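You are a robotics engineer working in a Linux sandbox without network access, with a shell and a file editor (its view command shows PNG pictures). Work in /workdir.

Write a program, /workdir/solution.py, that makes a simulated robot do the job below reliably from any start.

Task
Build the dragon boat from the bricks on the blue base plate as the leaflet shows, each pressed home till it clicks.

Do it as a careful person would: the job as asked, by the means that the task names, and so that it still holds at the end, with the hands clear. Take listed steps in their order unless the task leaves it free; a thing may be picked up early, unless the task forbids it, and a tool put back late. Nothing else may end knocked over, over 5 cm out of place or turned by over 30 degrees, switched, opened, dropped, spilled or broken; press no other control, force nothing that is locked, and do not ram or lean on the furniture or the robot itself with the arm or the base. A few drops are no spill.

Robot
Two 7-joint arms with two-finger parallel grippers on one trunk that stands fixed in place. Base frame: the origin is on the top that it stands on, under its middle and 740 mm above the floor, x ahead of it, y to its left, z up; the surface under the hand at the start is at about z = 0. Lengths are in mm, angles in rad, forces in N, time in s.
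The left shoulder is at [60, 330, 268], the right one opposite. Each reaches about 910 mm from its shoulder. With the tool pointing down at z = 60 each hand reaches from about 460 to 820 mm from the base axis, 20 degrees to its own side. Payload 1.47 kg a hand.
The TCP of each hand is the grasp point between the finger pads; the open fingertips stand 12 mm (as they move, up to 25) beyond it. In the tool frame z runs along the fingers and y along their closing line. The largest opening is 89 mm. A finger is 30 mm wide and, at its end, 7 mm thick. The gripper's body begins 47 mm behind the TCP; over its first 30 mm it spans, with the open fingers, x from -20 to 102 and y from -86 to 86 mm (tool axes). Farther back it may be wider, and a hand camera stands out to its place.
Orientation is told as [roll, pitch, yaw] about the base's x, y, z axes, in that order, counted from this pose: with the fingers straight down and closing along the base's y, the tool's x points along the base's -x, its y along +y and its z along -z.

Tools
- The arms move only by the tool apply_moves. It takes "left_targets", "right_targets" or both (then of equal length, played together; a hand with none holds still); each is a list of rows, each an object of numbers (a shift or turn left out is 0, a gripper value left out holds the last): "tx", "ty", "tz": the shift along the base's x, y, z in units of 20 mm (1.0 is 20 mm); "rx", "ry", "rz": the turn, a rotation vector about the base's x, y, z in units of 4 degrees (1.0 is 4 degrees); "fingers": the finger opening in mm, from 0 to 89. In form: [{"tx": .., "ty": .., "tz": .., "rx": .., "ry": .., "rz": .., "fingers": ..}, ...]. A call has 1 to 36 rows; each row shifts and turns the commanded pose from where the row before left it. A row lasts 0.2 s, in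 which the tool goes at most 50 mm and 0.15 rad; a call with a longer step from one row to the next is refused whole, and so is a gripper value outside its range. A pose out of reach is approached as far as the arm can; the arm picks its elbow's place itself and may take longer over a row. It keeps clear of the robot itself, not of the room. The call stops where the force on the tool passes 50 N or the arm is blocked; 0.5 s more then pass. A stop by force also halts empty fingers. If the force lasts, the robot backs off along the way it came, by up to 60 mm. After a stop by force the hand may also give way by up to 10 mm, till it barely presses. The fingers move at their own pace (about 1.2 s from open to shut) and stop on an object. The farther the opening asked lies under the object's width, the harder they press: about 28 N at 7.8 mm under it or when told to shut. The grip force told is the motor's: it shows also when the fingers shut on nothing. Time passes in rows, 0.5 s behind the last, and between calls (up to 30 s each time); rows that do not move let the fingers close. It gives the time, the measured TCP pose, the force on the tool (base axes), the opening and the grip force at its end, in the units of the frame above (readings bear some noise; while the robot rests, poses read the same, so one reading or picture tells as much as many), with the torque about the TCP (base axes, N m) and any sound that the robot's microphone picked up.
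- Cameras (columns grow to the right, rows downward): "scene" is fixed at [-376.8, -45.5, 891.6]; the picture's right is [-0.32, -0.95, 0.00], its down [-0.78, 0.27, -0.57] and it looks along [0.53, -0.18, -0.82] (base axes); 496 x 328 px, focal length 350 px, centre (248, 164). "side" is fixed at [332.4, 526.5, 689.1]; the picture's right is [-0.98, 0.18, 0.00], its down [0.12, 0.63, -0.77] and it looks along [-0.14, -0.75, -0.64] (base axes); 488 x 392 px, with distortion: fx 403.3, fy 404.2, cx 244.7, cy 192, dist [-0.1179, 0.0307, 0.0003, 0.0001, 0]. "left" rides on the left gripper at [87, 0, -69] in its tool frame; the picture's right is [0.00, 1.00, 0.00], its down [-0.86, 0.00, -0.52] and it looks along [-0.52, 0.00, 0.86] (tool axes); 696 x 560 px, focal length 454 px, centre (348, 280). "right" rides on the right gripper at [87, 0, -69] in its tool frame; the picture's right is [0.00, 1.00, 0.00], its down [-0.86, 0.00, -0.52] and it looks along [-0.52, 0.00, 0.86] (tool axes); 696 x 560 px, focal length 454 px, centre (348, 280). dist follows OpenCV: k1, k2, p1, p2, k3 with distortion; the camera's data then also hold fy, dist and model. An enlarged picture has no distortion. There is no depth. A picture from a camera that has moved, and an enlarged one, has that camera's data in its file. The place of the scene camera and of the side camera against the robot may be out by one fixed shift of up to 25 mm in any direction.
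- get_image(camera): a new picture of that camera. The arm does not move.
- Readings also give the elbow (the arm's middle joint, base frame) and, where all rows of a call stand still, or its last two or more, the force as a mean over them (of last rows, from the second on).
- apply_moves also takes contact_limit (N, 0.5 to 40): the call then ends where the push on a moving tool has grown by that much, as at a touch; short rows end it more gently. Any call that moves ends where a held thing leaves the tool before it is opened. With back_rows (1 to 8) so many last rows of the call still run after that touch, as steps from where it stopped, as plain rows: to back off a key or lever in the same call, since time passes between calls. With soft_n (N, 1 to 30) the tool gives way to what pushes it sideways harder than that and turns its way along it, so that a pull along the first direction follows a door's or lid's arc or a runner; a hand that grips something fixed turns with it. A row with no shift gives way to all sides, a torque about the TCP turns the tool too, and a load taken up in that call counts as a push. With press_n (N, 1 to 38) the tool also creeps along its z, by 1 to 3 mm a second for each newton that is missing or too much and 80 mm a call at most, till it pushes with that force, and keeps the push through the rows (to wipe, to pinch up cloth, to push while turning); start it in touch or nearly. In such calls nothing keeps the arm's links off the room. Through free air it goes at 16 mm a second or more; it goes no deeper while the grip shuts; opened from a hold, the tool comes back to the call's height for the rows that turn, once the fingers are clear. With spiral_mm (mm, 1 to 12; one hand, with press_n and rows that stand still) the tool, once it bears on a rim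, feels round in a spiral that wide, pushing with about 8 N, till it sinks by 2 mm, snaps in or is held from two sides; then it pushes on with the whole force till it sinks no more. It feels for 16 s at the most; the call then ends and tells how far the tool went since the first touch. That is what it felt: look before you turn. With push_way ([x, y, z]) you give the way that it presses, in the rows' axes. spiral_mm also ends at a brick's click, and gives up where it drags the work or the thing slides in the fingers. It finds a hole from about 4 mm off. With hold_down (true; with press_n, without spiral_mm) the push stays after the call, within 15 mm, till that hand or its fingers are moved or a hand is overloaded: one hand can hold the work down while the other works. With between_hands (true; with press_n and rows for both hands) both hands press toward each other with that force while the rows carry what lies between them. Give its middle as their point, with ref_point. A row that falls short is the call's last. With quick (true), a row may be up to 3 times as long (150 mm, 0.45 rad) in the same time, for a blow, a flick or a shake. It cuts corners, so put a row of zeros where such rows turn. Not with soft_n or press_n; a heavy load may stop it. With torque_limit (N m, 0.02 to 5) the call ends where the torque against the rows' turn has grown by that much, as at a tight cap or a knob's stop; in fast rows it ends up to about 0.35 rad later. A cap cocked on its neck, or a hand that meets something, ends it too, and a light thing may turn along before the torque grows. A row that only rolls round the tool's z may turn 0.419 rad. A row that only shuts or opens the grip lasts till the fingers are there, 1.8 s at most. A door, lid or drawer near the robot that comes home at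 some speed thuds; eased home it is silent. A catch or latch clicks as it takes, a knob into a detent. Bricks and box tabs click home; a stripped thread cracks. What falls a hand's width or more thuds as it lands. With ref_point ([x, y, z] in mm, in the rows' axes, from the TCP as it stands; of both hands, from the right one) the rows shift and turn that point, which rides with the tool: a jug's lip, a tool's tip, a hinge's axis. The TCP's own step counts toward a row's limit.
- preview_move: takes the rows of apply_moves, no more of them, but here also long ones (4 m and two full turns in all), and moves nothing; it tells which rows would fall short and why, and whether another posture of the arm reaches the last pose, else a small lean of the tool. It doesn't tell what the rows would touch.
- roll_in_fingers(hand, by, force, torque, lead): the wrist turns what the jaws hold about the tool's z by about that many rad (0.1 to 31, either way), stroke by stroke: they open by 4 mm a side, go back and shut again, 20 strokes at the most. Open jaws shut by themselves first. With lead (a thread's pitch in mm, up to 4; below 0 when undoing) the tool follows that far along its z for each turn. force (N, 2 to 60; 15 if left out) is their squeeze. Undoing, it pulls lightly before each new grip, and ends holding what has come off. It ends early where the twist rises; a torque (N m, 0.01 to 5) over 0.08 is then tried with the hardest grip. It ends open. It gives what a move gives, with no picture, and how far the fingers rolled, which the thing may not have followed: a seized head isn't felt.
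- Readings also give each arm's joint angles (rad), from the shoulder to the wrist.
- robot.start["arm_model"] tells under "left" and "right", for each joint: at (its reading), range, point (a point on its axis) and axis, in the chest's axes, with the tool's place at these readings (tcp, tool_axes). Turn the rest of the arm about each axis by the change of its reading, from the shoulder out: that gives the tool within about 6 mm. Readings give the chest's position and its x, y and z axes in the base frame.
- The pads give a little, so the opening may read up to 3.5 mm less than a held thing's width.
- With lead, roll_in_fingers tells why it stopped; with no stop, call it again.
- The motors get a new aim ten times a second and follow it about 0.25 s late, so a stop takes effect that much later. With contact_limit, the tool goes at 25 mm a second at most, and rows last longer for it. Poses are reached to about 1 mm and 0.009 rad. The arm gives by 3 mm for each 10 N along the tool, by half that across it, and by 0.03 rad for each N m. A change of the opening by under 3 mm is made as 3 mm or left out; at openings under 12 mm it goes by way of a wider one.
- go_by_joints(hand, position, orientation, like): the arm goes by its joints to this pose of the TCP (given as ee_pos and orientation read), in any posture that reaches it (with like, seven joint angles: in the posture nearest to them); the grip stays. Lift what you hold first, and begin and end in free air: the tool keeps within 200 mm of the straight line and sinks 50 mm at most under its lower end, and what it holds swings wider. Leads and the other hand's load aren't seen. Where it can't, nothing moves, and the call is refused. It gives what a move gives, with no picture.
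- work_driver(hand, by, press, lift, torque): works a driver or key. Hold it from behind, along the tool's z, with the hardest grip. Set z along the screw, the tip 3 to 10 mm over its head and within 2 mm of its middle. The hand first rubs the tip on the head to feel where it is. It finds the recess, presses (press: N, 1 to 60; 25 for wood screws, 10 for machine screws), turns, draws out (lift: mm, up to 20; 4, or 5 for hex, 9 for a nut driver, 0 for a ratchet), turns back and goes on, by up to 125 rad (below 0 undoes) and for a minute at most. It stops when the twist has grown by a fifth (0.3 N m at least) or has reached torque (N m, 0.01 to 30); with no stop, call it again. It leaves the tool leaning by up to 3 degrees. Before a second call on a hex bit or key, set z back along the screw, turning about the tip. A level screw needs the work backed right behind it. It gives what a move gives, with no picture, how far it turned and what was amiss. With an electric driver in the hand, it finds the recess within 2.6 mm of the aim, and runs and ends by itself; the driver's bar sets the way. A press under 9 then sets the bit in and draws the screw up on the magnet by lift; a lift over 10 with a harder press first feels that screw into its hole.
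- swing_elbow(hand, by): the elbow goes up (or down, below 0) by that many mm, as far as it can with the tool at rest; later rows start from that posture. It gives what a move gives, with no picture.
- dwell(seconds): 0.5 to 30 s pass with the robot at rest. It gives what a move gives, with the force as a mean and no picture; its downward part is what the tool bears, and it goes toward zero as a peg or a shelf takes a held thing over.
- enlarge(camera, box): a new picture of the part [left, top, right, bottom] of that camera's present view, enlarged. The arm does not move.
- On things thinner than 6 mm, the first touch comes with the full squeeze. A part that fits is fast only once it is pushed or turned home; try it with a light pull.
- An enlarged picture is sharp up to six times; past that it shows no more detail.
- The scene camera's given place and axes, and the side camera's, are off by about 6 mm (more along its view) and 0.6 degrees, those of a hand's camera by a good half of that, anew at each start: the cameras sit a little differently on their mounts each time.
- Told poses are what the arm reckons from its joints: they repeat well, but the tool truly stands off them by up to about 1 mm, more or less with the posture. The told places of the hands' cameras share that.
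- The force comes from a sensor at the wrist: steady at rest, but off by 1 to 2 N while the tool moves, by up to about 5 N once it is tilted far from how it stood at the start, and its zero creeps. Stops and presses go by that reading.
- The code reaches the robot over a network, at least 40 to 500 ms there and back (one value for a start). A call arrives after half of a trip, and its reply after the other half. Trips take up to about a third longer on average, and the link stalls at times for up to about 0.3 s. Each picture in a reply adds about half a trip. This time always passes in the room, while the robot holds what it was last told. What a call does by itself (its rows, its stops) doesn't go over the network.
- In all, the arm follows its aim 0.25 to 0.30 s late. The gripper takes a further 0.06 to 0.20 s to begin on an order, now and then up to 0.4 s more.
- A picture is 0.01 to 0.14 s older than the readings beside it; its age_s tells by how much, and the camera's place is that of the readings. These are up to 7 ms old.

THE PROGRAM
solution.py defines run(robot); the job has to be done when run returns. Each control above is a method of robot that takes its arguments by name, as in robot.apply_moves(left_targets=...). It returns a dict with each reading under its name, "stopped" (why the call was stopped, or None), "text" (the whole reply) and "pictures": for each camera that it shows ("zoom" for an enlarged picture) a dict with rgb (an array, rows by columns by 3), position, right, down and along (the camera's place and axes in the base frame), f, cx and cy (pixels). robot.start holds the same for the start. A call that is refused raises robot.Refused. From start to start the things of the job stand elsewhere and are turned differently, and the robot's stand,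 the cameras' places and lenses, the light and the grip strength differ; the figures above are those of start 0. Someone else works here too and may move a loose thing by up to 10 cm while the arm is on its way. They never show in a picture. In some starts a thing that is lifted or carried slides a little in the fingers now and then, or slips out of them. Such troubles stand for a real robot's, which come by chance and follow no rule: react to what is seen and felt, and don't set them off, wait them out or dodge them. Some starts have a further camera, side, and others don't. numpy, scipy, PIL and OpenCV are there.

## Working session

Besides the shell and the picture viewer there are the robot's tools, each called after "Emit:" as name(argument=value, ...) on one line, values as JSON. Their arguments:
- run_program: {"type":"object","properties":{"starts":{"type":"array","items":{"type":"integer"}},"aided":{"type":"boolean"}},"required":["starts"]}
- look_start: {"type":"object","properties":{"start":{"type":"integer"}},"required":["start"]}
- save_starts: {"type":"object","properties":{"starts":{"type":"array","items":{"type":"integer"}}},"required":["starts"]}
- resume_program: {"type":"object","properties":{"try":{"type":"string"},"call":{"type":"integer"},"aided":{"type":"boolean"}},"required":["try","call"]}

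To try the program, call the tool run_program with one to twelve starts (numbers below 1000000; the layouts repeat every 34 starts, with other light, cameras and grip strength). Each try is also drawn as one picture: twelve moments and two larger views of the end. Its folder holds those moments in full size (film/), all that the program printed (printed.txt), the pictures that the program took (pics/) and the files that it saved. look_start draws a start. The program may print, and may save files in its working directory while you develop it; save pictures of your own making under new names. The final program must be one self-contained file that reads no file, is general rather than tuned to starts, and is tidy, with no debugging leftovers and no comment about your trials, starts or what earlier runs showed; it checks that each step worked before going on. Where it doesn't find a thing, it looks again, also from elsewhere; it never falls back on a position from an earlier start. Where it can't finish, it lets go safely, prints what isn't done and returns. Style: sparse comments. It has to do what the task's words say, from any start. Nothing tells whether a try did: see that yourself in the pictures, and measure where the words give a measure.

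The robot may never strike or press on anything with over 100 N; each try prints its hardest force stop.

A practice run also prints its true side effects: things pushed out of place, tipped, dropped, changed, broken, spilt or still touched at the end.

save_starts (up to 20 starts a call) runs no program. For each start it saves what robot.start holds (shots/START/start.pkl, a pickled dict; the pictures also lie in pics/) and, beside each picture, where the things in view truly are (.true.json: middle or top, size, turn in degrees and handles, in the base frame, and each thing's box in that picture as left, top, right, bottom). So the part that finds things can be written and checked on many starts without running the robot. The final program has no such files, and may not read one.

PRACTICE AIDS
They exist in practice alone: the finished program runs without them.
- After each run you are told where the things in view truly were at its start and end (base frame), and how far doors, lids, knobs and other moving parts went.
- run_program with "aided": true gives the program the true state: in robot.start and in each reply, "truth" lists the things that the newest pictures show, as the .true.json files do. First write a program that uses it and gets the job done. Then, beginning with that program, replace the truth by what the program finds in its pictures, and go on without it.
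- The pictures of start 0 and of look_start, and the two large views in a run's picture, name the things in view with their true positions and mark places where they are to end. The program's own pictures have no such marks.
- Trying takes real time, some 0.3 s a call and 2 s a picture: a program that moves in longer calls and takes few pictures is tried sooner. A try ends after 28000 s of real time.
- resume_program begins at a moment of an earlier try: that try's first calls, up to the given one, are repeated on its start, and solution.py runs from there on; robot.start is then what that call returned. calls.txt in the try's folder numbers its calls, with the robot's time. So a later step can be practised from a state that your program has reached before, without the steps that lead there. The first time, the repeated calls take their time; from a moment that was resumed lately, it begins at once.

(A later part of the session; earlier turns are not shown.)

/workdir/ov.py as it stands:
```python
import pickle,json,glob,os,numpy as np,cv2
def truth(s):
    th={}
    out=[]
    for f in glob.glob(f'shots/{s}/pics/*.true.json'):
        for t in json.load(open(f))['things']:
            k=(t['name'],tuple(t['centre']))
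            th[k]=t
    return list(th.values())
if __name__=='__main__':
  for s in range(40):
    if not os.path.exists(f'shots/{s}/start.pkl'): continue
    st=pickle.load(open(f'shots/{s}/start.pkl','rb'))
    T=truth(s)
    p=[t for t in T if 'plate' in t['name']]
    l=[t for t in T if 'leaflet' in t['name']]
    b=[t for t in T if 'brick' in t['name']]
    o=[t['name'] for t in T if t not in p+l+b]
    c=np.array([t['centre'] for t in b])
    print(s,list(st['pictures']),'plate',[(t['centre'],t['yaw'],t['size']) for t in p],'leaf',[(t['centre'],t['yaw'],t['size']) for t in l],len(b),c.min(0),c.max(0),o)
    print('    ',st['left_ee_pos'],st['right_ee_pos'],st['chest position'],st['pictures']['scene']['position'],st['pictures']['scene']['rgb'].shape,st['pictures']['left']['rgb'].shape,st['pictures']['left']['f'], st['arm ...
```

View /workdir/pics/ov0.png

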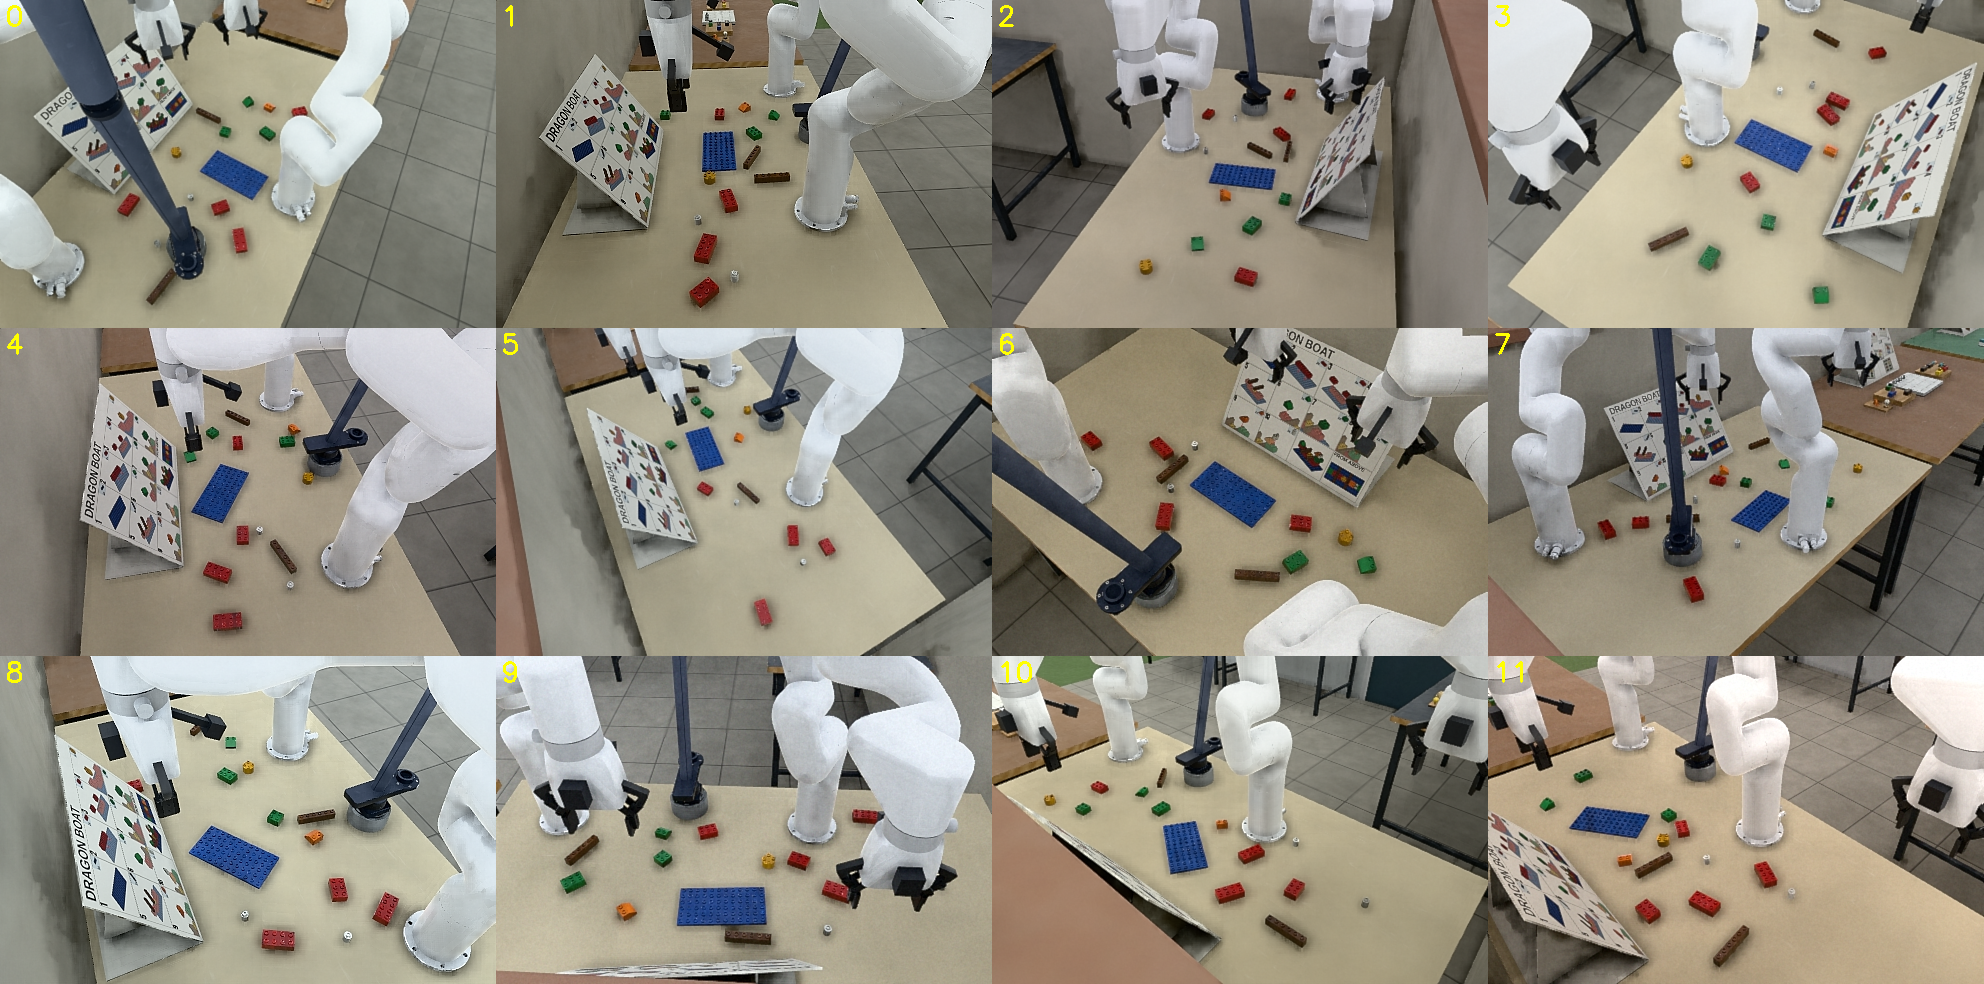

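View /workdir/pics/ov1.png

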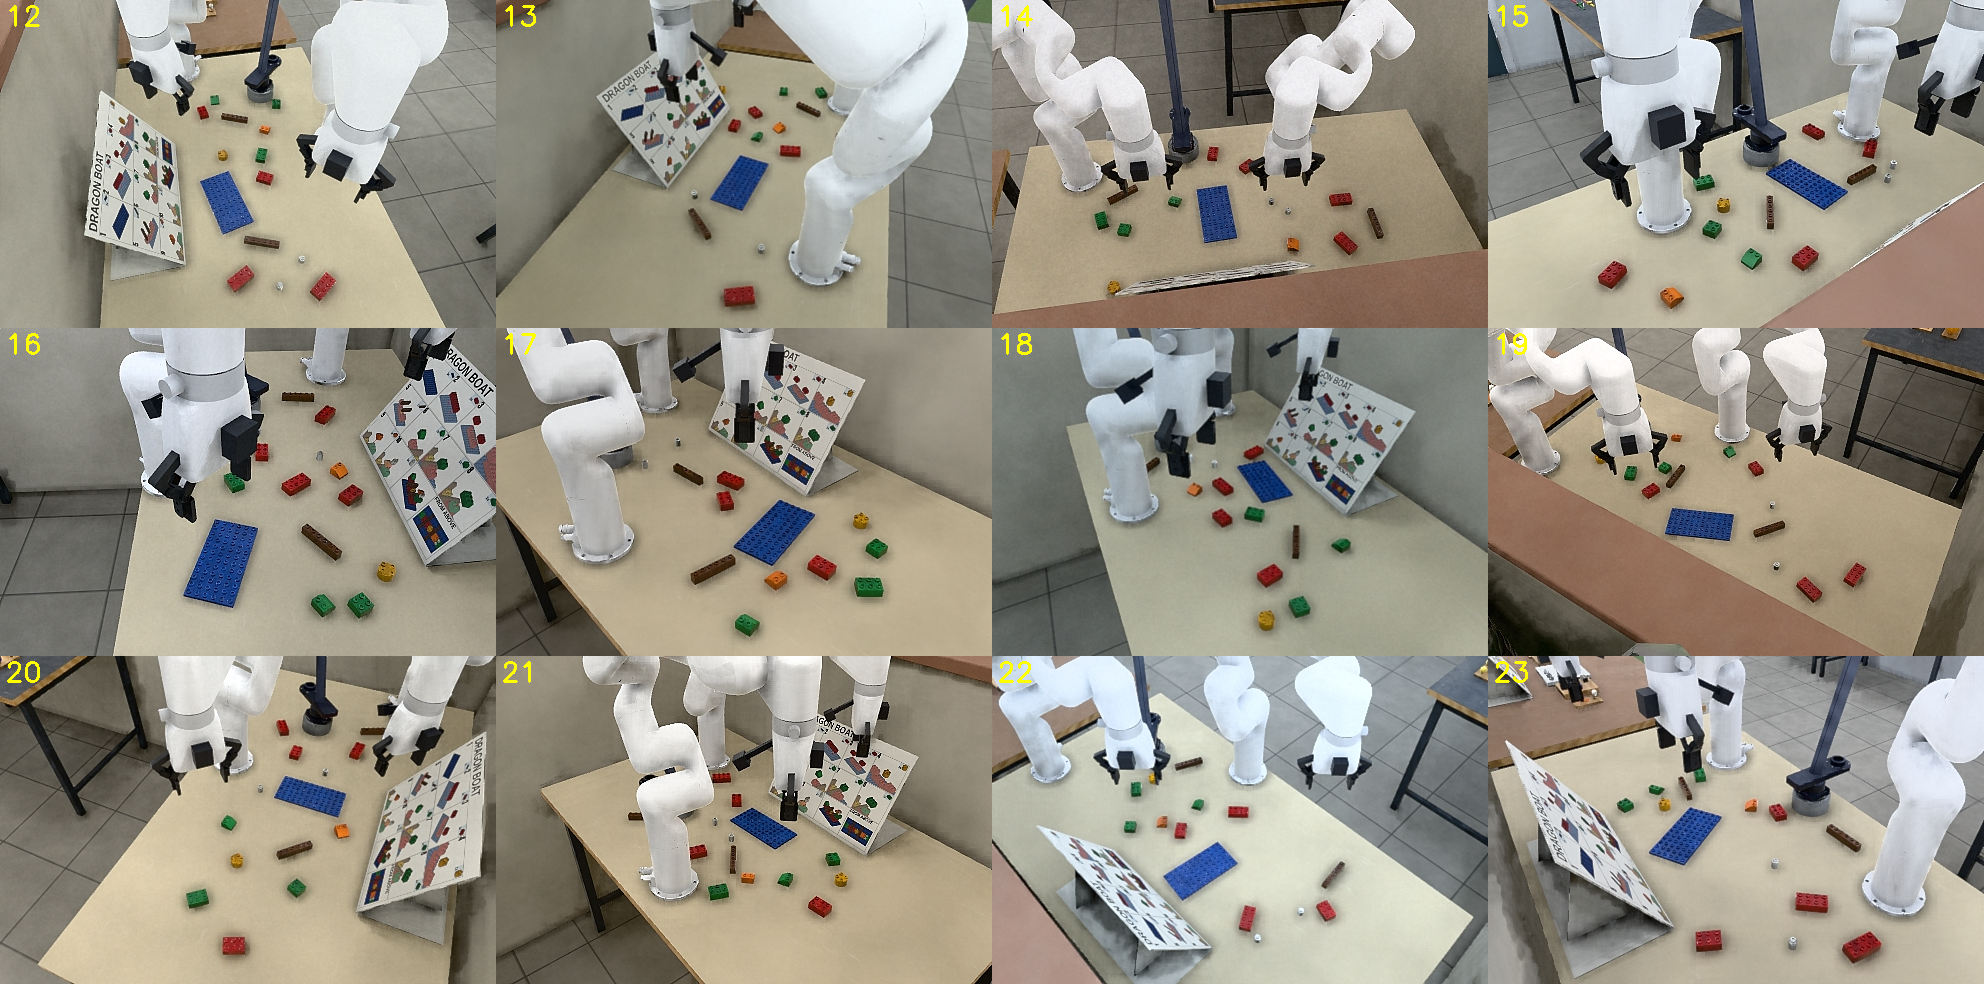

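View /workdir/pics/ov2.png

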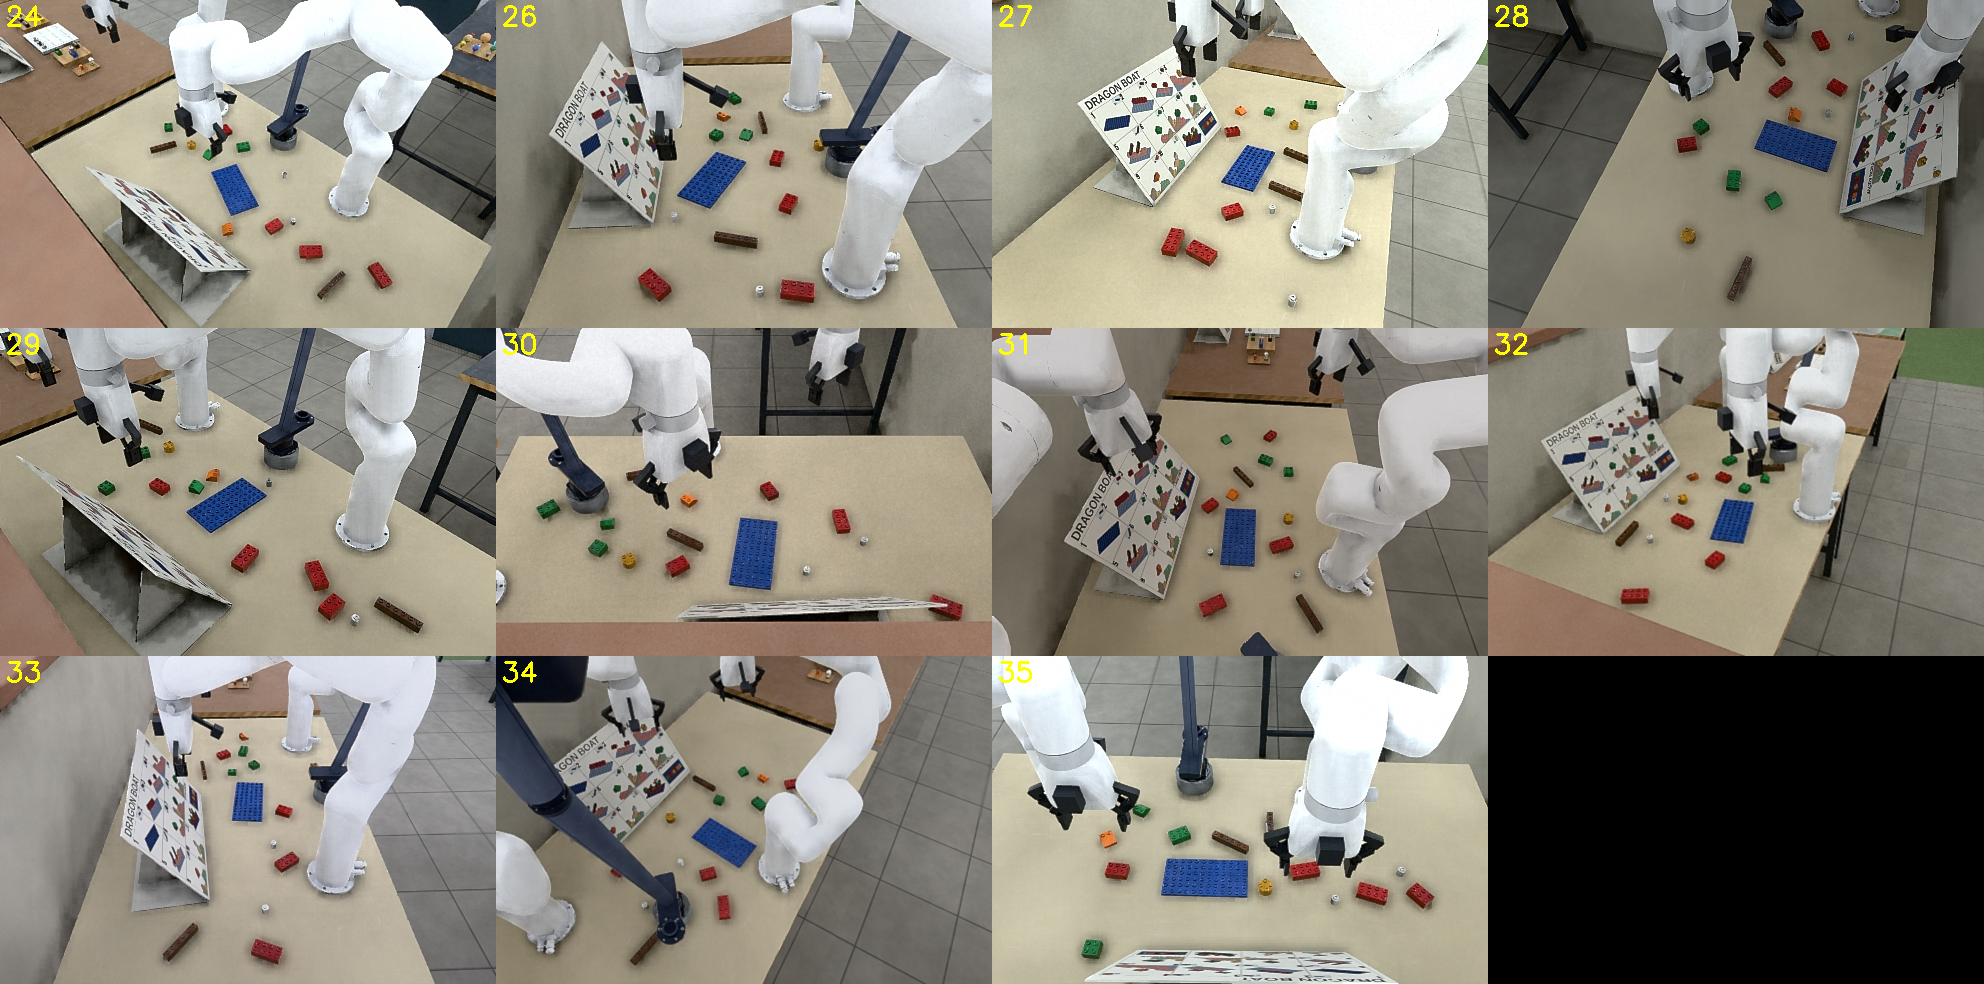

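```bash
cd /workdir; python3 - <<'E'
from ov import *
import collections
for s in range(40):
    if not os.path.exists(f'shots/{s}/start.pkl'): continue
    T=truth(s)
    print(s, hash(tuple(sorted(t['name'] for t in T)))%1000, set(t.get('tilt') for t in T), set(k for t in T for k in t))
E
cat > solution.py <<'E'
import numpy as np
from scipy.spatial.transform import Rotation as Rot
R0=np.diag([-1.,1,-1])
def run(robot):
    s=robot.start
    print(s.get('truth'))
    r=robot.enlarge(camera='scene',box=[220,0,420,190])
    print(r['text']); print({k:(v if k!='rgb' else v.shape) for k,v in r['pictures']['zoom'].items()})
    # leaflet at 537,-17 ; faces -x
    r=robot.go_by_joints(hand='right',position=[330,-330,300],orientation=[0,0,0])
    print(r['text'])
    r=robot.go_by_joints(hand='left',position=[300,-17,300],orientation=[0,-0.45,0])
    print(r['text'])
    r=robot.get_image(camera='left')
    print(r['text'])
    r=robot.enlarge(camera='left',box=[0,0,696,560])
    print({k:(v if k!='rgb' else v.shape) for k,v in r['pictures']['zoom'].items()})
    for i in range(3):
        for j in range(2):
            r=robot.enlarge(camera='left',box=[i*200+30,j*180+40,i*200+270,j*180+260])
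            print({k:(v if k!='rgb' else v.shape) for k,v in r['pictures']['zoom'].items()})
    r=robot.apply_moves(left_targets=[{'tz':0.5}])
    print(r['text'], r.keys(), r['pictures'].keys())
E
```

```text
0 328 {0} {'name', 'box', 'yaw', 'size', 'foot_top_z', 'tilt', 'centre'}
1 328 {0} {'name', 'box', 'yaw', 'size', 'foot_top_z', 'tilt', 'centre'}
2 328 {0} {'name', 'box', 'yaw', 'size', 'foot_top_z', 'tilt', 'centre'}
3 328 {0} {'name', 'box', 'yaw', 'size', 'foot_top_z', 'tilt', 'centre'}
4 328 {0} {'name', 'box', 'yaw', 'size', 'foot_top_z', 'tilt', 'centre'}
5 328 {0} {'name', 'box', 'yaw', 'size', 'foot_top_z', 'tilt', 'centre'}
6 328 {0} {'name', 'box', 'yaw', 'size', 'foot_top_z', 'tilt', 'centre'}
7 328 {0} {'name', 'box', 'yaw', 'size', 'foot_top_z', 'tilt', 'centre'}
8 328 {0} {'name', 'box', 'yaw', 'size', 'foot_top_z', 'tilt', 'centre'}
9 328 {0} {'name', 'box', 'yaw', 'size', 'foot_top_z', 'tilt', 'centre'}
10 328 {0} {'name', 'box', 'yaw', 'size', 'foot_top_z', 'tilt', 'centre'}
11 328 {0} {'name', 'box', 'yaw', 'size', 'foot_top_z', 'tilt', 'centre'}
12 328 {0} {'name', 'box', 'yaw', 'size', 'foot_top_z', 'tilt', 'centre'}
13 328 {0} {'name', 'box', 'yaw', 'size', 'foot_top_z', 'tilt', 'centre'}
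14 328 {0} {'name', 'box', 'yaw', 'size', 'foot_top_z', 'tilt', 'centre'}
15 328 {0} {'name', 'box', 'yaw', 'size', 'foot_top_z', 'tilt', 'centre'}
16 328 {0} {'name', 'box', 'yaw', 'size', 'foot_top_z', 'tilt', 'centre'}
17 328 {0} {'name', 'box', 'yaw', 'size', 'foot_top_z', 'tilt', 'centre'}
18 66 {0} {'name', 'box', 'yaw', 'size', 'foot_top_z', 'tilt', 'centre'}
19 328 {0} {'name', 'box', 'yaw', 'size', 'foot_top_z', 'tilt', 'centre'}
20 328 {0} {'name', 'box', 'yaw', 'size', 'foot_top_z', 'tilt', 'centre'}
21 328 {0} {'name', 'box', 'yaw', 'size', 'foot_top_z', 'tilt', 'centre'}
22 328 {0} {'name', 'box', 'yaw', 'size', 'foot_top_z', 'tilt', 'centre'}
23 328 {0} {'name', 'box', 'yaw', 'size', 'foot_top_z', 'tilt', 'centre'}
24 212 {0} {'name', 'box', 'yaw', 'size', 'foot_top_z', 'tilt', 'centre'}
26 328 {0} {'name', 'box', 'yaw', 'size', 'foot_top_z', 'tilt', 'centre'}
27 328 {0} {'name', 'box', 'yaw', 'size', 'foot_top_z', 'tilt', 'centre'}
28 328 {0} {'name', 'box', 'yaw', 'size', 'foot_top_z', 'tilt', 'centre'}
29 328 {0} {'name', 'box', 'yaw', 'size', 'foot_top_z', 'tilt', 'centre'}
30 328 {0} {'name', 'box', 'yaw', 'size', 'foot_top_z', 'tilt', 'centre'}
31 328 {0} {'name', 'box', 'yaw', 'size', 'foot_top_z', 'tilt', 'centre'}
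32 328 {0} {'name', 'box', 'yaw', 'size', 'foot_top_z', 'tilt', 'centre'}
33 328 {0} {'name', 'box', 'yaw', 'size', 'foot_top_z', 'tilt', 'centre'}
34 328 {0} {'name', 'box', 'yaw', 'size', 'foot_top_z', 'tilt', 'centre'}
35 328 {0} {'name', 'box', 'yaw', 'size', 'foot_top_z', 'tilt', 'centre'}
36 328 {0} {'name', 'box', 'yaw', 'size', 'foot_top_z', 'tilt', 'centre'}
37 328 {0} {'name', 'box', 'yaw', 'size', 'foot_top_z', 'tilt', 'centre'}
38 328 {0} {'name', 'box', 'yaw', 'size', 'foot_top_z', 'tilt', 'centre'}
39 328 {0} {'name', 'box', 'yaw', 'size', 'foot_top_z', 'tilt', 'centre'}
```

Emit:
run_program(starts=[6], aided=true)

```text
start 6: the program ran to its end; ended at 5 s after 12 calls; force stops 0; side effects: none; picture: runs/004_start6/film.png
truly, at the start (base frame, mm): blue base plate middle [287.0, 25.0, 5.0], turned -89.0 degrees; red two-by-four brick middle [134.0, 100.0, 12.0], turned -145.0 degrees; red two-by-four brick middle [273.0, 251.0, 12.0], turned -100.0 degrees; red two-by-three brick middle [319.0, -152.0, 12.0], turned 121.0 degrees; red two-by-three brick middle [175.0, 408.0, 12.0], turned 84.0 degrees; yellow round brick middle [352.0, -251.0, 12.0], turned -23.0 degrees; brown one-by-six brick middle [153.0, -155.0, 12.0], turned -54.0 degrees; brown one-by-six brick middle [244.0, 183.0, 12.0], turned -1.0 degrees; green two-by-two sloped brick middle [325.0, -322.0, 12.0], turned 135.0 degrees; green two-by-two brick middle [226.0, -302.0, 12.0], turned 128.0 degrees; green two-by-three brick middle [232.0, -199.0, 12.0], turned -18.0 degrees; orange two-by-two sloped brick middle [177.0, -422.0, 12.0], turned -153.0 degrees; white round brick middle [334.0, 191.0, 12.0], turned -92.0 degrees; white round brick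 middle [199.0, 145.0, 12.0], turned -84.0 degrees; leaflet middle [537.0, -17.0, 133.0], turned -89.0 degrees
truly, at the end (base frame, mm): blue base plate middle [287.0, 25.0, 5.0], turned -89.0 degrees; red two-by-four brick middle [134.0, 100.0, 12.0], turned -145.0 degrees; red two-by-four brick middle [273.0, 251.0, 12.0], turned -100.0 degrees; red two-by-three brick middle [319.0, -152.0, 12.0], turned 121.0 degrees; red two-by-three brick middle [175.0, 408.0, 12.0], turned 84.0 degrees; yellow round brick middle [352.0, -251.0, 12.0], turned -23.0 degrees; brown one-by-six brick middle [153.0, -155.0, 12.0], turned -54.0 degrees; brown one-by-six brick middle [244.0, 183.0, 12.0], turned -1.0 degrees; green two-by-two sloped brick middle [325.0, -322.0, 12.0], turned 135.0 degrees; green two-by-two brick middle [226.0, -302.0, 12.0], turned 128.0 degrees; green two-by-three brick middle [232.0, -199.0, 12.0], turned -18.0 degrees; orange two-by-two sloped brick middle [177.0, -422.0, 12.0], turned -153.0 degrees; white round brick middle [334.0, 191.0, 12.0], turned -92.0 degrees; white round brick middle [199.0, 145.0, 12.0], turned -84.0 degrees; leaflet middle [537.0, -17.0, 133.0], turned -89.0 degrees
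25. ]), 'right': array([ 3.e-04,  1.e+00, -3.e-04]), 'down': array([5.464e-01, 1.000e-04, 8.376e-01]), 'along': array([ 8.376e-01, -4.000e-04, -5.464e-01]), 'f': 1156.5, 'cx': 852.0, 'cy': 152.7, 'age_s': 0.104, 'rgb': (560, 696, 3)}
{'position': array([191.6, -16.5, 325. ]), 'right': array([ 4.e-04,  1.e+00, -3.e-04]), 'down': array([0.5465, 0.    , 0.8375]), 'along': array([ 8.375e-01, -4.000e-04, -5.465e-01]), 'f': 1156.5, 'cx': 342.9, 'cy': 610.9, 'age_s': 0.114, 'rgb': (560, 696, 3)}
{'position': array([191.6, -16.5, 325. ]), 'right': array([ 4.e-04,  1.e+00, -3.e-04]), 'down': array([0.5465, 0.    , 0.8375]), 'along': array([ 8.375e-01, -4.000e-04, -5.465e-01]), 'f': 1156.5, 'cx': 342.9, 'cy': 152.7, 'age_s': 0.101, 'rgb': (560, 696, 3)}
{'position': array([191.6, -16.5, 325. ]), 'right': array([ 4.e-04,  1.e+00, -3.e-04]), 'down': array([0.5465, 0.    , 0.8375]), 'along': array([ 8.375e-01, -4.000e-04, -5.465e-01]), 'f': 1156.5, 'cx': -166.2, 'cy': 610.9, 'age_s': 0.101, 'rgb': (560, 696, 3)}
{'position': array([191.6, -16.5, 325. ]), 'right': array([ 4.e-04,  1.e+00, -3.e-04]), 'down': array([0.5464, 0.    , 0.8375]), 'along': array([ 8.375e-01, -5.000e-04, -5.464e-01]), 'f': 1156.5, 'cx': -166.2, 'cy': 152.7, 'age_s': 0.115, 'rgb': (560, 696, 3)}
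time_s: 5.4
left_ee_pos: [299.6, -16.8, 310.2]
left_orientation: [0.0, -0.448, -0.002]
left_ft_force: [-0.2, 0.0, -0.1]
left_ft_torque: [-0.01, -0.03, 0.0]
left_opening: 88.8
left_gripper_force: 0.0
left_joint angles: [0.447, -0.452, 0.606, 2.271, -0.154, 1.018, -2.042]
left_elbow: [-33.0, 342.1, 550.1]
right_ee_pos: [330.0, -330.2, 299.7]
right_orientation: [-0.002, 0.002, 0.0]
right_ft_force: [-0.1, 0.3, -0.3]
right_ft_torque: [-0.03, -0.02, 0.0]
right_opening: 88.8
right_gripper_force: 0.0
right_joint angles: [1.063, -1.025, -0.649, 2.405, -0.545, 1.648, -2.498]
right_elbow: [-23.9, -545.0, 455.9]
left joints allow a turn about the tool's z of: [1.222, -4.887]
chest position: [-0.0, -0.0, 267.8]
chest axes: [[1.0, 0.0, 0.0], [0.0, 1.0, 0.0], [0.0, 0.0, 1.0]] dict_keys(['stopped', 'text', 'time_s', 'left_ee_pos', 'left_orientation', 'left_ft_force', 'left_ft_torque', 'left_opening', 'left_gripper_force', 'left_joint angles', 'left_elbow', 'right_ee_pos', 'right_orientation', 'right_ft_force', 'right_ft_torque', 'right_opening', 'right_gripper_force', 'right_joint angles', 'right_elbow', "left joints allow a turn about the tool's z of", 'chest position', 'chest axes', 'truth', 'pictures']) dict_keys([])
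```

```bash
cd /workdir; ls -R runs/004_start6 | head -70; cat runs/004_start6/calls.txt; head -c 6000 runs/004_start6/printed.txt
```

```text
runs/004_start6:
calls.txt
film
film.png
pics
printed.txt
solution.py

runs/004_start6/film:
00_0s.png
01_0s.png
02_0s.png
03_5s.png
04_5s.png
05_5s.png
06_5s.png
07_5s.png
08_5s.png
09_5s.png
10_5s.png
11_5s.png

runs/004_start6/pics:
000_left.json
000_left.png
000_right.json
000_right.png
000_scene.json
000_scene.png
000_side.json
000_side.png
001_zoom.json
001_zoom.png
004_left.json
004_left.png
005_zoom.json
005_zoom.png
006_zoom.json
006_zoom.png
007_zoom.json
007_zoom.png
008_zoom.json
008_zoom.png
009_zoom.json
009_zoom.png
010_zoom.json
010_zoom.png
011_zoom.json
011_zoom.png
1 0.1 s enlarge
2 1.4 s go_by_joints
3 3.0 s go_by_joints
4 3.1 s get_image
5 3.2 s enlarge
6 3.5 s enlarge
7 3.6 s enlarge
8 3.8 s enlarge
9 4.1 s enlarge
10 4.3 s enlarge
11 4.4 s enlarge
12 5.4 s apply_moves
[{'name': 'blue base plate', 'centre': [287.0, 25.0, 5.0], 'size': [192.0, 96.0, 11.0], 'yaw': -89.0, 'tilt': 0, 'foot_top_z': [0.0, 11.0]}, {'name': 'red two-by-four brick', 'centre': [134.0, 100.0, 12.0], 'size': [64.0, 32.0, 23.0], 'yaw': -145.0, 'tilt': 0, 'foot_top_z': [0.0, 23.0]}, {'name': 'red two-by-four brick', 'centre': [273.0, 251.0, 12.0], 'size': [64.0, 32.0, 23.0], 'yaw': -100.0, 'tilt': 0, 'foot_top_z': [0.0, 23.0]}, {'name': 'red two-by-three brick', 'centre': [319.0, -152.0, 12.0], 'size': [48.0, 32.0, 23.0], 'yaw': 121.0, 'tilt': 0, 'foot_top_z': [0.0, 23.0]}, {'name': 'red two-by-three brick', 'centre': [175.0, 408.0, 12.0], 'size': [48.0, 32.0, 23.0], 'yaw': 84.0, 'tilt': 0, 'foot_top_z': [0.0, 23.0]}, {'name': 'yellow round brick', 'centre': [352.0, -251.0, 12.0], 'size': [32.0, 32.0, 23.0], 'yaw': -23.0, 'tilt': 0, 'foot_top_z':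 [0.0, 23.0]}, {'name': 'brown one-by-six brick', 'centre': [153.0, -155.0, 12.0], 'size': [96.0, 16.0, 23.0], 'yaw': -54.0, 'tilt': 0, 'foot_top_z': [0.0, 23.0]}, {'name': 'brown one-by-six brick', 'centre': [244.0, 183.0, 12.0], 'size': [96.0, 16.0, 23.0], 'yaw': -1.0, 'tilt': 0, 'foot_top_z': [0.0, 23.0]}, {'name': 'green two-by-two sloped brick', 'centre': [325.0, -322.0, 12.0], 'size': [32.0, 32.0, 23.0], 'yaw': 135.0, 'tilt': 0, 'foot_top_z': [0.0, 23.0]}, {'name': 'green two-by-two brick', 'centre': [226.0, -302.0, 12.0], 'size': [32.0, 32.0, 23.0], 'yaw': 128.0, 'tilt': 0, 'foot_top_z': [0.0, 23.0]}, {'name': 'green two-by-three brick', 'centre': [232.0, -199.0, 12.0], 'size': [48.0, 32.0, 23.0], 'yaw': -18.0, 'tilt': 0, 'foot_top_z': [0.0, 23.0]}, {'name': 'orange two-by-two sloped brick', 'centre': [177.0, -422.0, 12.0], 'size': [32.0, 32.0, 23.0], 'yaw': -153.0, 'tilt': 0, 'foot_top_z': [0.0, 23.0]}, {'name': 'white round brick', 'centre': [334.0, 191.0, 12.0], 'size': [16.0, 16.0, 23.0], 'yaw': -92.0, 'tilt': 0, 'foot_top_z': [0.0, 23.0]}, {'name': 'white round brick', 'centre': [199.0, 145.0, 12.0], 'size': [16.0, 16.0, 23.0], 'yaw': -84.0, 'tilt': 0, 'foot_top_z': [0.0, 23.0]}, {'name': 'leaflet', 'centre': [537.0, -17.0, 133.0], 'size': [420.0, 193.0, 265.0], 'yaw': -89.0, 'tilt': 0, 'foot_top_z': [0.0, 265.0]}]
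1.73 times; it has an f, cx and cy of its own
{'position': array([-191.5, -378.4,  891.3]), 'right': array([ 0.638 , -0.7701,  0.    ]), 'down': array([-0.6317, -0.5233, -0.5719]), 'along': array([ 0.4404,  0.3649, -0.8203]), 'f': 777.9, 'cx': 123.7, 'cy': 283.1, 'age_s': 0.105, 'rgb': (328, 496, 3)}
time_s: 1.4
left_ee_pos: [454.0, 86.6, 247.4]
left_orientation: [0.0, 0.002, 0.0]
left_ft_force: [0.0, 0.0, 0.0]
left_ft_torque: [0.0, 0.01, 0.0]
left_opening: 88.8
left_gripper_force: 0.1
left_joint angles: [0.49, -0.033, 0.061, 2.021, 0.003, 1.154, -2.59]
left_elbow: [96.1, 306.9, 563.3]
right_ee_pos: [329.9, -330.1, 299.9]
right_orientation: [0.0, -0.002, -0.002]
right_ft_force: [0.0, 0.3, -0.1]
right_ft_torque: [-0.04, -0.01, -0.01]
right_opening: 88.8
right_gripper_force: 0.1
right_joint angles: [1.061, -1.028, -0.648, 2.407, -0.545, 1.644, -2.496]
right_elbow: [-24.0, -546.2, 454.9]
chest position: [-0.0, -0.0, 267.8]
chest axes: [[1.0, -0.0001, 0.0], [0.0001, 1.0, 0.0], [0.0, 0.0, 1.0]]
time_s: 3.0
left_ee_pos: [299.5, -16.9, 300.0]
left_orientation: [0.002, -0.452, 0.0]
left_ft_force: [-0.5, -0.1, 0.2]
left_ft_torque: [0.0, -0.05, 0.0]
left_opening: 88.8
left_gripper_force: 0.1
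left_joint angles: [0.442, -0.449, 0.618, 2.295, -0.161, 0.991, -2.028]
left_elbow: [-32.8, 339.9, 550.9]
right_ee_pos: [329.8, -330.2, 299.7]
right_orientation: [-0.002, 0.002, 0.0]
right_ft_force: [-0.1, 0.3, -0.3]
right_ft_torque: [-0.04, -0.02, 0.0]
right_opening: 88.8
right_gripper_force: 0.1
right_joint angles: [1.063, -1.026, -0.648, 2.405, -0.545, 1.648, -2.498]
right_elbow: [-23.9, -545.0, 455.9]
chest position: [-0.1, -0.0, 267.8]
chest axes: [[1.0, 0.0, 0.0], [0.0, 1.0, 0.0], [0.0, 0.0, 1.0]]
taken
{'position': array([190.9, -16.3, 324.9]), 'right': array([-2.e-04,  1.e+00, -1.e-04]), 'down': array([5.456e-01, 3.000e-04, 8.381e-01]), 'along': array([ 0.8381,  0.    , -0.5456]), 'f': 454.3, 'cx': 348.0, 'cy': 280.0, 'age_s': 0.091, 'rgb': (560, 696, 3)}
{'position': array([191. , -16.3, 325. ]), 'right': array([-1.e-04,  1.e+00, -3.e-04]), 'down': array([5.461e-01, 3.000e-04, 8.377e-01]), 'along': array([ 8.377e-01, -2.000e-04, -5.461e-01]), 'f': 1156.5, 'cx': 852.0, 'cy': 610.9, 'age_s': 0.091, 'rgb': (560, 696, 3)}
{'position': array([191.6, -16.5, 325. ]), 'right': array([ 3.e-04,  1.e+00, -3.e-04]), 'down': array([5.464e-01, 1.000e-04, 8.376e-01]), 'along': array([ 8.376e-01, -4.000e-04, -5.464e-01]), 'f': 1156.5, 'cx': 852.0, 'cy': 152.7, 'age_s': 0.104, 'rgb': (560, 696, 3)}
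{'position': array([191.6, -16.5, 325. ]), 'right': array([ 4.e-04,  1.e+00, -3.e-04]), 'down': array([0.5465, 0.    , 0.8375]), 'along': array([ 8.375e-01, -4.000e-04, -5.465e-01]), 'f': 1156.5, 'cx': 342.9, 'cy': 610.9, 'age_s': 0.114, 'rgb': (560, 696, 3)}
{'position': array([191.6, -16.5, 325. ]), 'right': array([ 4.e-04,  1.e+00, -3.e-04]), 'down': array([0.5465, 0.    , 0.8375]), 'along': array([ 8.375e-01, -4.000e-04, -5.465e-01]), 'f': 1156.5, 'cx': 342.9, 'cy': 152.7, 'age_s': 0.101, 'rgb': (560, 696, 3)}
{'position': array([191.6, -16.5, 325. ]), 'right': array([ 4.e-04,  1.e+00, -3.e-04]), 'down': array([0.5465, 0.    , 0.8375]), 'along': array([ 8.375e-01, -4.000e-04, -5.465e-01]), 'f': 1156.5, 'cx': -166.2, 'cy': 610.9, 'age_s': 0.101, 'rgb': (560, 696, 3)}
{'position': array([191.6, -16.5, 325. ]), 'right': array([ 4.e-04,  1.e+00, -3.e-04]), 'down': array([0.5464, 0.    , 0.8375]), 'along': array([ 8.375e-01, -5.000e-04, -5.464e-01]), 'f': 1156.5, 'cx': -166.2, 'cy': 152.7, 'age_s': 0.115, 'rgb': (560, 696, 3)}
time_s: 5.4
left_ee_pos: [299.6, -16.8, 310.2]
left_orientation: [0.0, -0.448, -0.002]
left_ft_force: [-0.2, 0.0, -0.1]
left_ft_torque: [-0.01, -0.03, 0.0]
left_opening: 88.8
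left_gripper_force: 0.0
left_joint angles: [0.447, -0.452,
```

View /workdir/runs/004_start6/film.png

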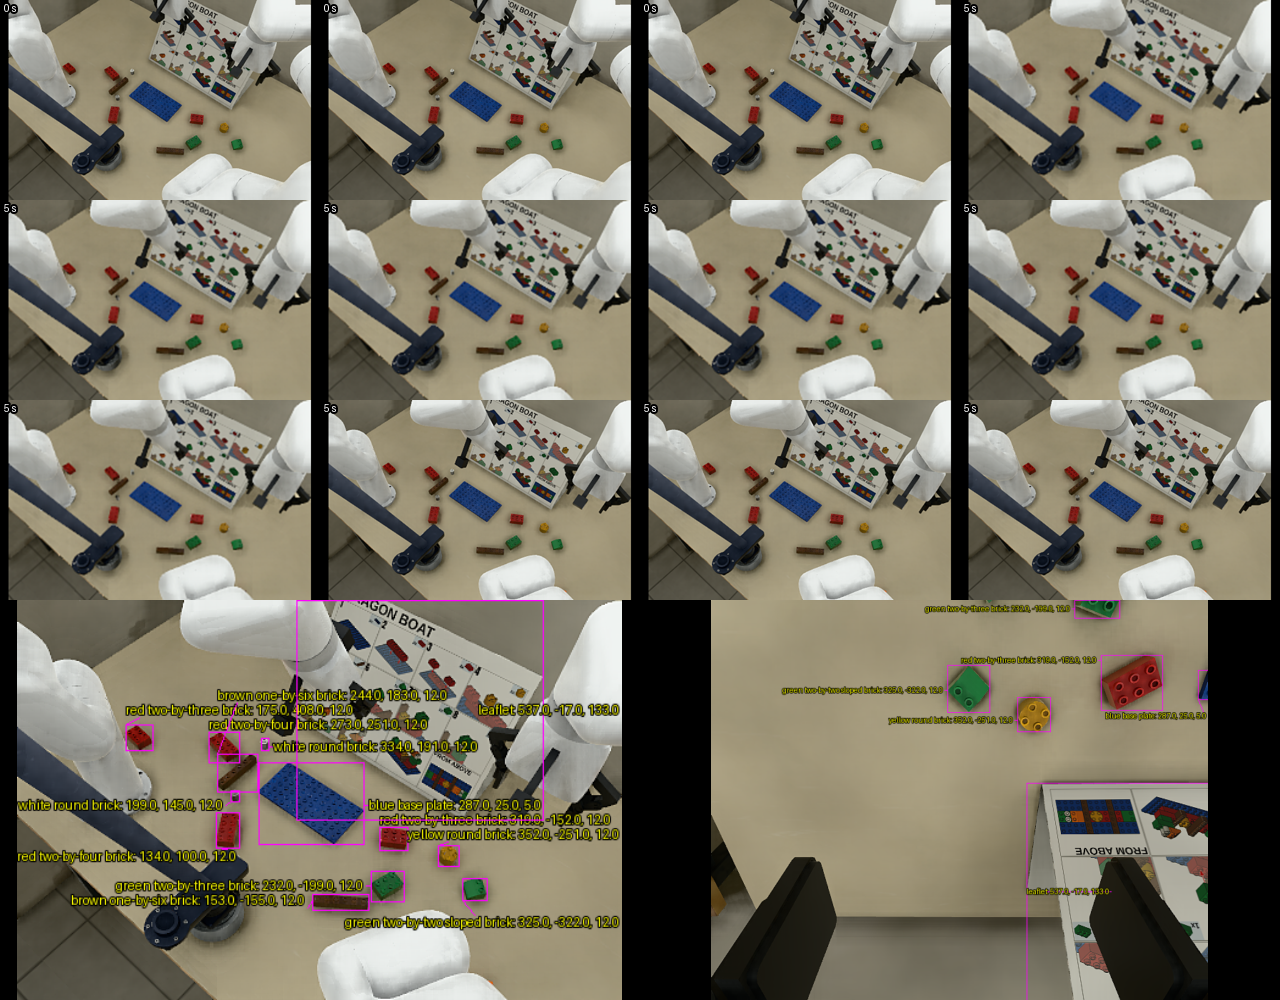

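```bash
cd /workdir; python3 - <<'E'
import cv2,numpy as np
d='runs/004_start6/pics/'
im=cv2.imread(d+'004_left.png')
cv2.imwrite('pics/a.png',im[::-1,::-1])
E
```

```text
(no output)
```

View /workdir/pics/a.png

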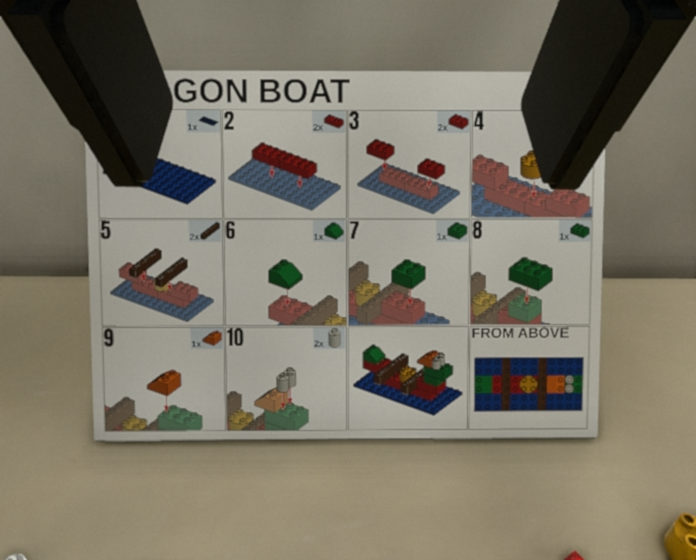

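```bash
cd /workdir; cat > solution.py <<'E'
import numpy as np, cv2
def run(robot):
    r=robot.go_by_joints(hand='right',position=[330,-330,300],orientation=[0,0,0])
    r=robot.go_by_joints(hand='left',position=[350,-17,330],orientation=[0,-0.62,0])
    p=robot.get_image(camera='left')['pictures']['left']
    def proj(X):
        d=np.array(X)-p['position']
        return p['cx']+p['f']*d@p['right']/(d@p['along']), p['cy']+p['f']*d@p['down']/(d@p['along'])
    c0=dict(position=np.array([190.9, -16.3, 324.9]),right=np.array([0,1.,0]),down=np.array([0.5456,0,0.8381]),along=np.array([0.8381,0,-0.5456]))
    n=np.array([-265,0,193.]);n/=np.linalg.norm(n); q=np.array([537,-17,133.])
    def back(x,y):
        x=696-x;y=560-y
        d=c0['along']+c0['right']*(x-348)/454.3+c0['down']*(y-280)/454.3
        return c0['position']+d*((q-c0['position'])@n)/(d@n)
    xs=[100,225,348,470,592];ys=[110,218,326,432]
    for j in range(3):
        for i in range(4):
            u=np.array([proj(back(x,y)) for x in xs[i:i+2] for y in ys[j:j+2]])
            box=[int(v) for v in (*(u.min(0)-4),*(u.max(0)+4))]
            z=robot.enlarge(camera='left',box=box)['pictures']['zoom']
            cv2.imwrite(f'panel{j*4+i+1}.png',z['rgb'][::-1,::-1,::-1])
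E
```

```text
(no output)
```

Emit:
run_program(starts=[6])

```text
start 6: the program crashed; ended at 6 s after 12 calls; force stops 0; side effects: none; picture: runs/005_start6/film.png
truly, at the start (base frame, mm): blue base plate middle [287.0, 25.0, 5.0], turned -89.0 degrees; red two-by-four brick middle [134.0, 100.0, 12.0], turned -145.0 degrees; red two-by-four brick middle [273.0, 251.0, 12.0], turned -100.0 degrees; red two-by-three brick middle [319.0, -152.0, 12.0], turned 121.0 degrees; red two-by-three brick middle [175.0, 408.0, 12.0], turned 84.0 degrees; yellow round brick middle [352.0, -251.0, 12.0], turned -23.0 degrees; brown one-by-six brick middle [153.0, -155.0, 12.0], turned -54.0 degrees; brown one-by-six brick middle [244.0, 183.0, 12.0], turned -1.0 degrees; green two-by-two sloped brick middle [325.0, -322.0, 12.0], turned 135.0 degrees; green two-by-two brick middle [226.0, -302.0, 12.0], turned 128.0 degrees; green two-by-three brick middle [232.0, -199.0, 12.0], turned -18.0 degrees; orange two-by-two sloped brick middle [177.0, -422.0, 12.0], turned -153.0 degrees; white round brick middle [334.0, 191.0, 12.0], turned -92.0 degrees; white round brick middle [199.0, 145.0, 12.0], turned -84.0 degrees; leaflet middle [537.0, -17.0, 133.0], turned -89.0 degrees
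truly, at the end (base frame, mm): blue base plate middle [287.0, 25.0, 5.0], turned -89.0 degrees; red two-by-four brick middle [134.0, 100.0, 12.0], turned -145.0 degrees; red two-by-four brick middle [273.0, 251.0, 12.0], turned -100.0 degrees; red two-by-three brick middle [319.0, -152.0, 12.0], turned 121.0 degrees; red two-by-three brick middle [175.0, 408.0, 12.0], turned 84.0 degrees; yellow round brick middle [352.0, -251.0, 12.0], turned -23.0 degrees; brown one-by-six brick middle [153.0, -155.0, 12.0], turned -54.0 degrees; brown one-by-six brick middle [244.0, 183.0, 12.0], turned -1.0 degrees; green two-by-two sloped brick middle [325.0, -322.0, 12.0], turned 135.0 degrees; green two-by-two brick middle [226.0, -302.0, 12.0], turned 128.0 degrees; green two-by-three brick middle [232.0, -199.0, 12.0], turned -18.0 degrees; orange two-by-two sloped brick middle [177.0, -422.0, 12.0], turned -153.0 degrees; white round brick middle [334.0, 191.0, 12.0], turned -92.0 degrees; white round brick middle [199.0, 145.0, 12.0], turned -84.0 degrees; leaflet middle [537.0, -17.0, 133.0], turned -89.0 degrees
Traceback (most recent call last):
  File "solution.py", line 20, in run
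    z=robot.enlarge(camera='left',box=box)['pictures']['zoom']
      ~~~~~~~~~~~~~^^^^^^^^^^^^^^^^^^^^^^^
Refused: -39 is not a number from 0 to 560
```

```bash
cd /workdir; sed -i 's/position=\[350,-17,330\],orientation=\[0,-0.62,0\]/position=[315,-17,335],orientation=[0,-0.5,0]/; s/box=\[int(v) for v in (\*(u.min(0)-4),\*(u.max(0)+4))\]/box=[int(max(v,0)) for v in (*(u.min(0)-4),*(u.max(0)+4))]/' solution.py; grep -n "box=\|go_by" solution.py
```

```text
3:    r=robot.go_by_joints(hand='right',position=[330,-330,300],orientation=[0,0,0])
4:    r=robot.go_by_joints(hand='left',position=[315,-17,335],orientation=[0,-0.5,0])
19:            box=[int(max(v,0)) for v in (*(u.min(0)-4),*(u.max(0)+4))]
20:            z=robot.enlarge(camera='left',box=box)['pictures']['zoom']
```

Emit:
run_program(starts=[6], aided=true)

```text
start 6: the program ran to its end; ended at 6 s after 15 calls; force stops 0; side effects: none; picture: runs/006_start6/film.png
truly, at the start (base frame, mm): blue base plate middle [287.0, 25.0, 5.0], turned -89.0 degrees; red two-by-four brick middle [134.0, 100.0, 12.0], turned -145.0 degrees; red two-by-four brick middle [273.0, 251.0, 12.0], turned -100.0 degrees; red two-by-three brick middle [319.0, -152.0, 12.0], turned 121.0 degrees; red two-by-three brick middle [175.0, 408.0, 12.0], turned 84.0 degrees; yellow round brick middle [352.0, -251.0, 12.0], turned -23.0 degrees; brown one-by-six brick middle [153.0, -155.0, 12.0], turned -54.0 degrees; brown one-by-six brick middle [244.0, 183.0, 12.0], turned -1.0 degrees; green two-by-two sloped brick middle [325.0, -322.0, 12.0], turned 135.0 degrees; green two-by-two brick middle [226.0, -302.0, 12.0], turned 128.0 degrees; green two-by-three brick middle [232.0, -199.0, 12.0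], turned -18.0 degrees; orange two-by-two sloped brick middle [177.0, -422.0, 12.0], turned -153.0 degrees; white round brick middle [334.0, 191.0, 12.0], turned -92.0 degrees; white round brick middle [199.0, 145.0, 12.0], turned -84.0 degrees; leaflet middle [537.0, -17.0, 133.0], turned -89.0 degrees
truly, at the end (base frame, mm): blue base plate middle [287.0, 25.0, 5.0], turned -89.0 degrees; red two-by-four brick middle [134.0, 100.0, 12.0], turned -145.0 degrees; red two-by-four brick middle [273.0, 251.0, 12.0], turned -100.0 degrees; red two-by-three brick middle [319.0, -152.0, 12.0], turned 121.0 degrees; red two-by-three brick middle [175.0, 408.0, 12.0], turned 84.0 degrees; yellow round brick middle [352.0, -251.0, 12.0], turned -23.0 degrees; brown one-by-six brick middle [153.0, -155.0, 12.0], turned -54.0 degrees; brown one-by-six brick middle [244.0, 183.0, 12.0], turned -1.0 degrees; green two-by-two sloped brick middle [325.0, -322.0, 12.0], turned 135.0 degrees; green two-by-two brick middle [226.0, -302.0, 12.0], turned 128.0 degrees; green two-by-three brick middle [232.0, -199.0, 12.0], turned -18.0 degrees; orange two-by-two sloped brick middle [177.0, -422.0, 12.0], turned -153.0 degrees; white round brick middle [334.0, 191.0, 12.0], turned -92.0 degrees; white round brick middle [199.0, 145.0, 12.0], turned -84.0 degrees; leaflet middle [537.0, -17.0, 133.0], turned -89.0 degrees
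```

```bash
cd /workdir; ls runs/006_start6; python3 - <<'E'
import cv2,numpy as np
d='runs/006_start6/'
ims=[cv2.imread(d+f'panel{i}.png') for i in range(1,13)]
for k in range(3):
    g=ims[4*k:4*k+4]
    cv2.imwrite(f'pics/leaf{k}.png',np.vstack([np.hstack(g[:2]),np.hstack(g[2:])]))
E
```

```text
calls.txt
film
film.png
panel1.png
panel10.png
panel11.png
panel12.png
panel2.png
panel3.png
panel4.png
panel5.png
panel6.png
panel7.png
panel8.png
panel9.png
pics
printed.txt
solution.py
```

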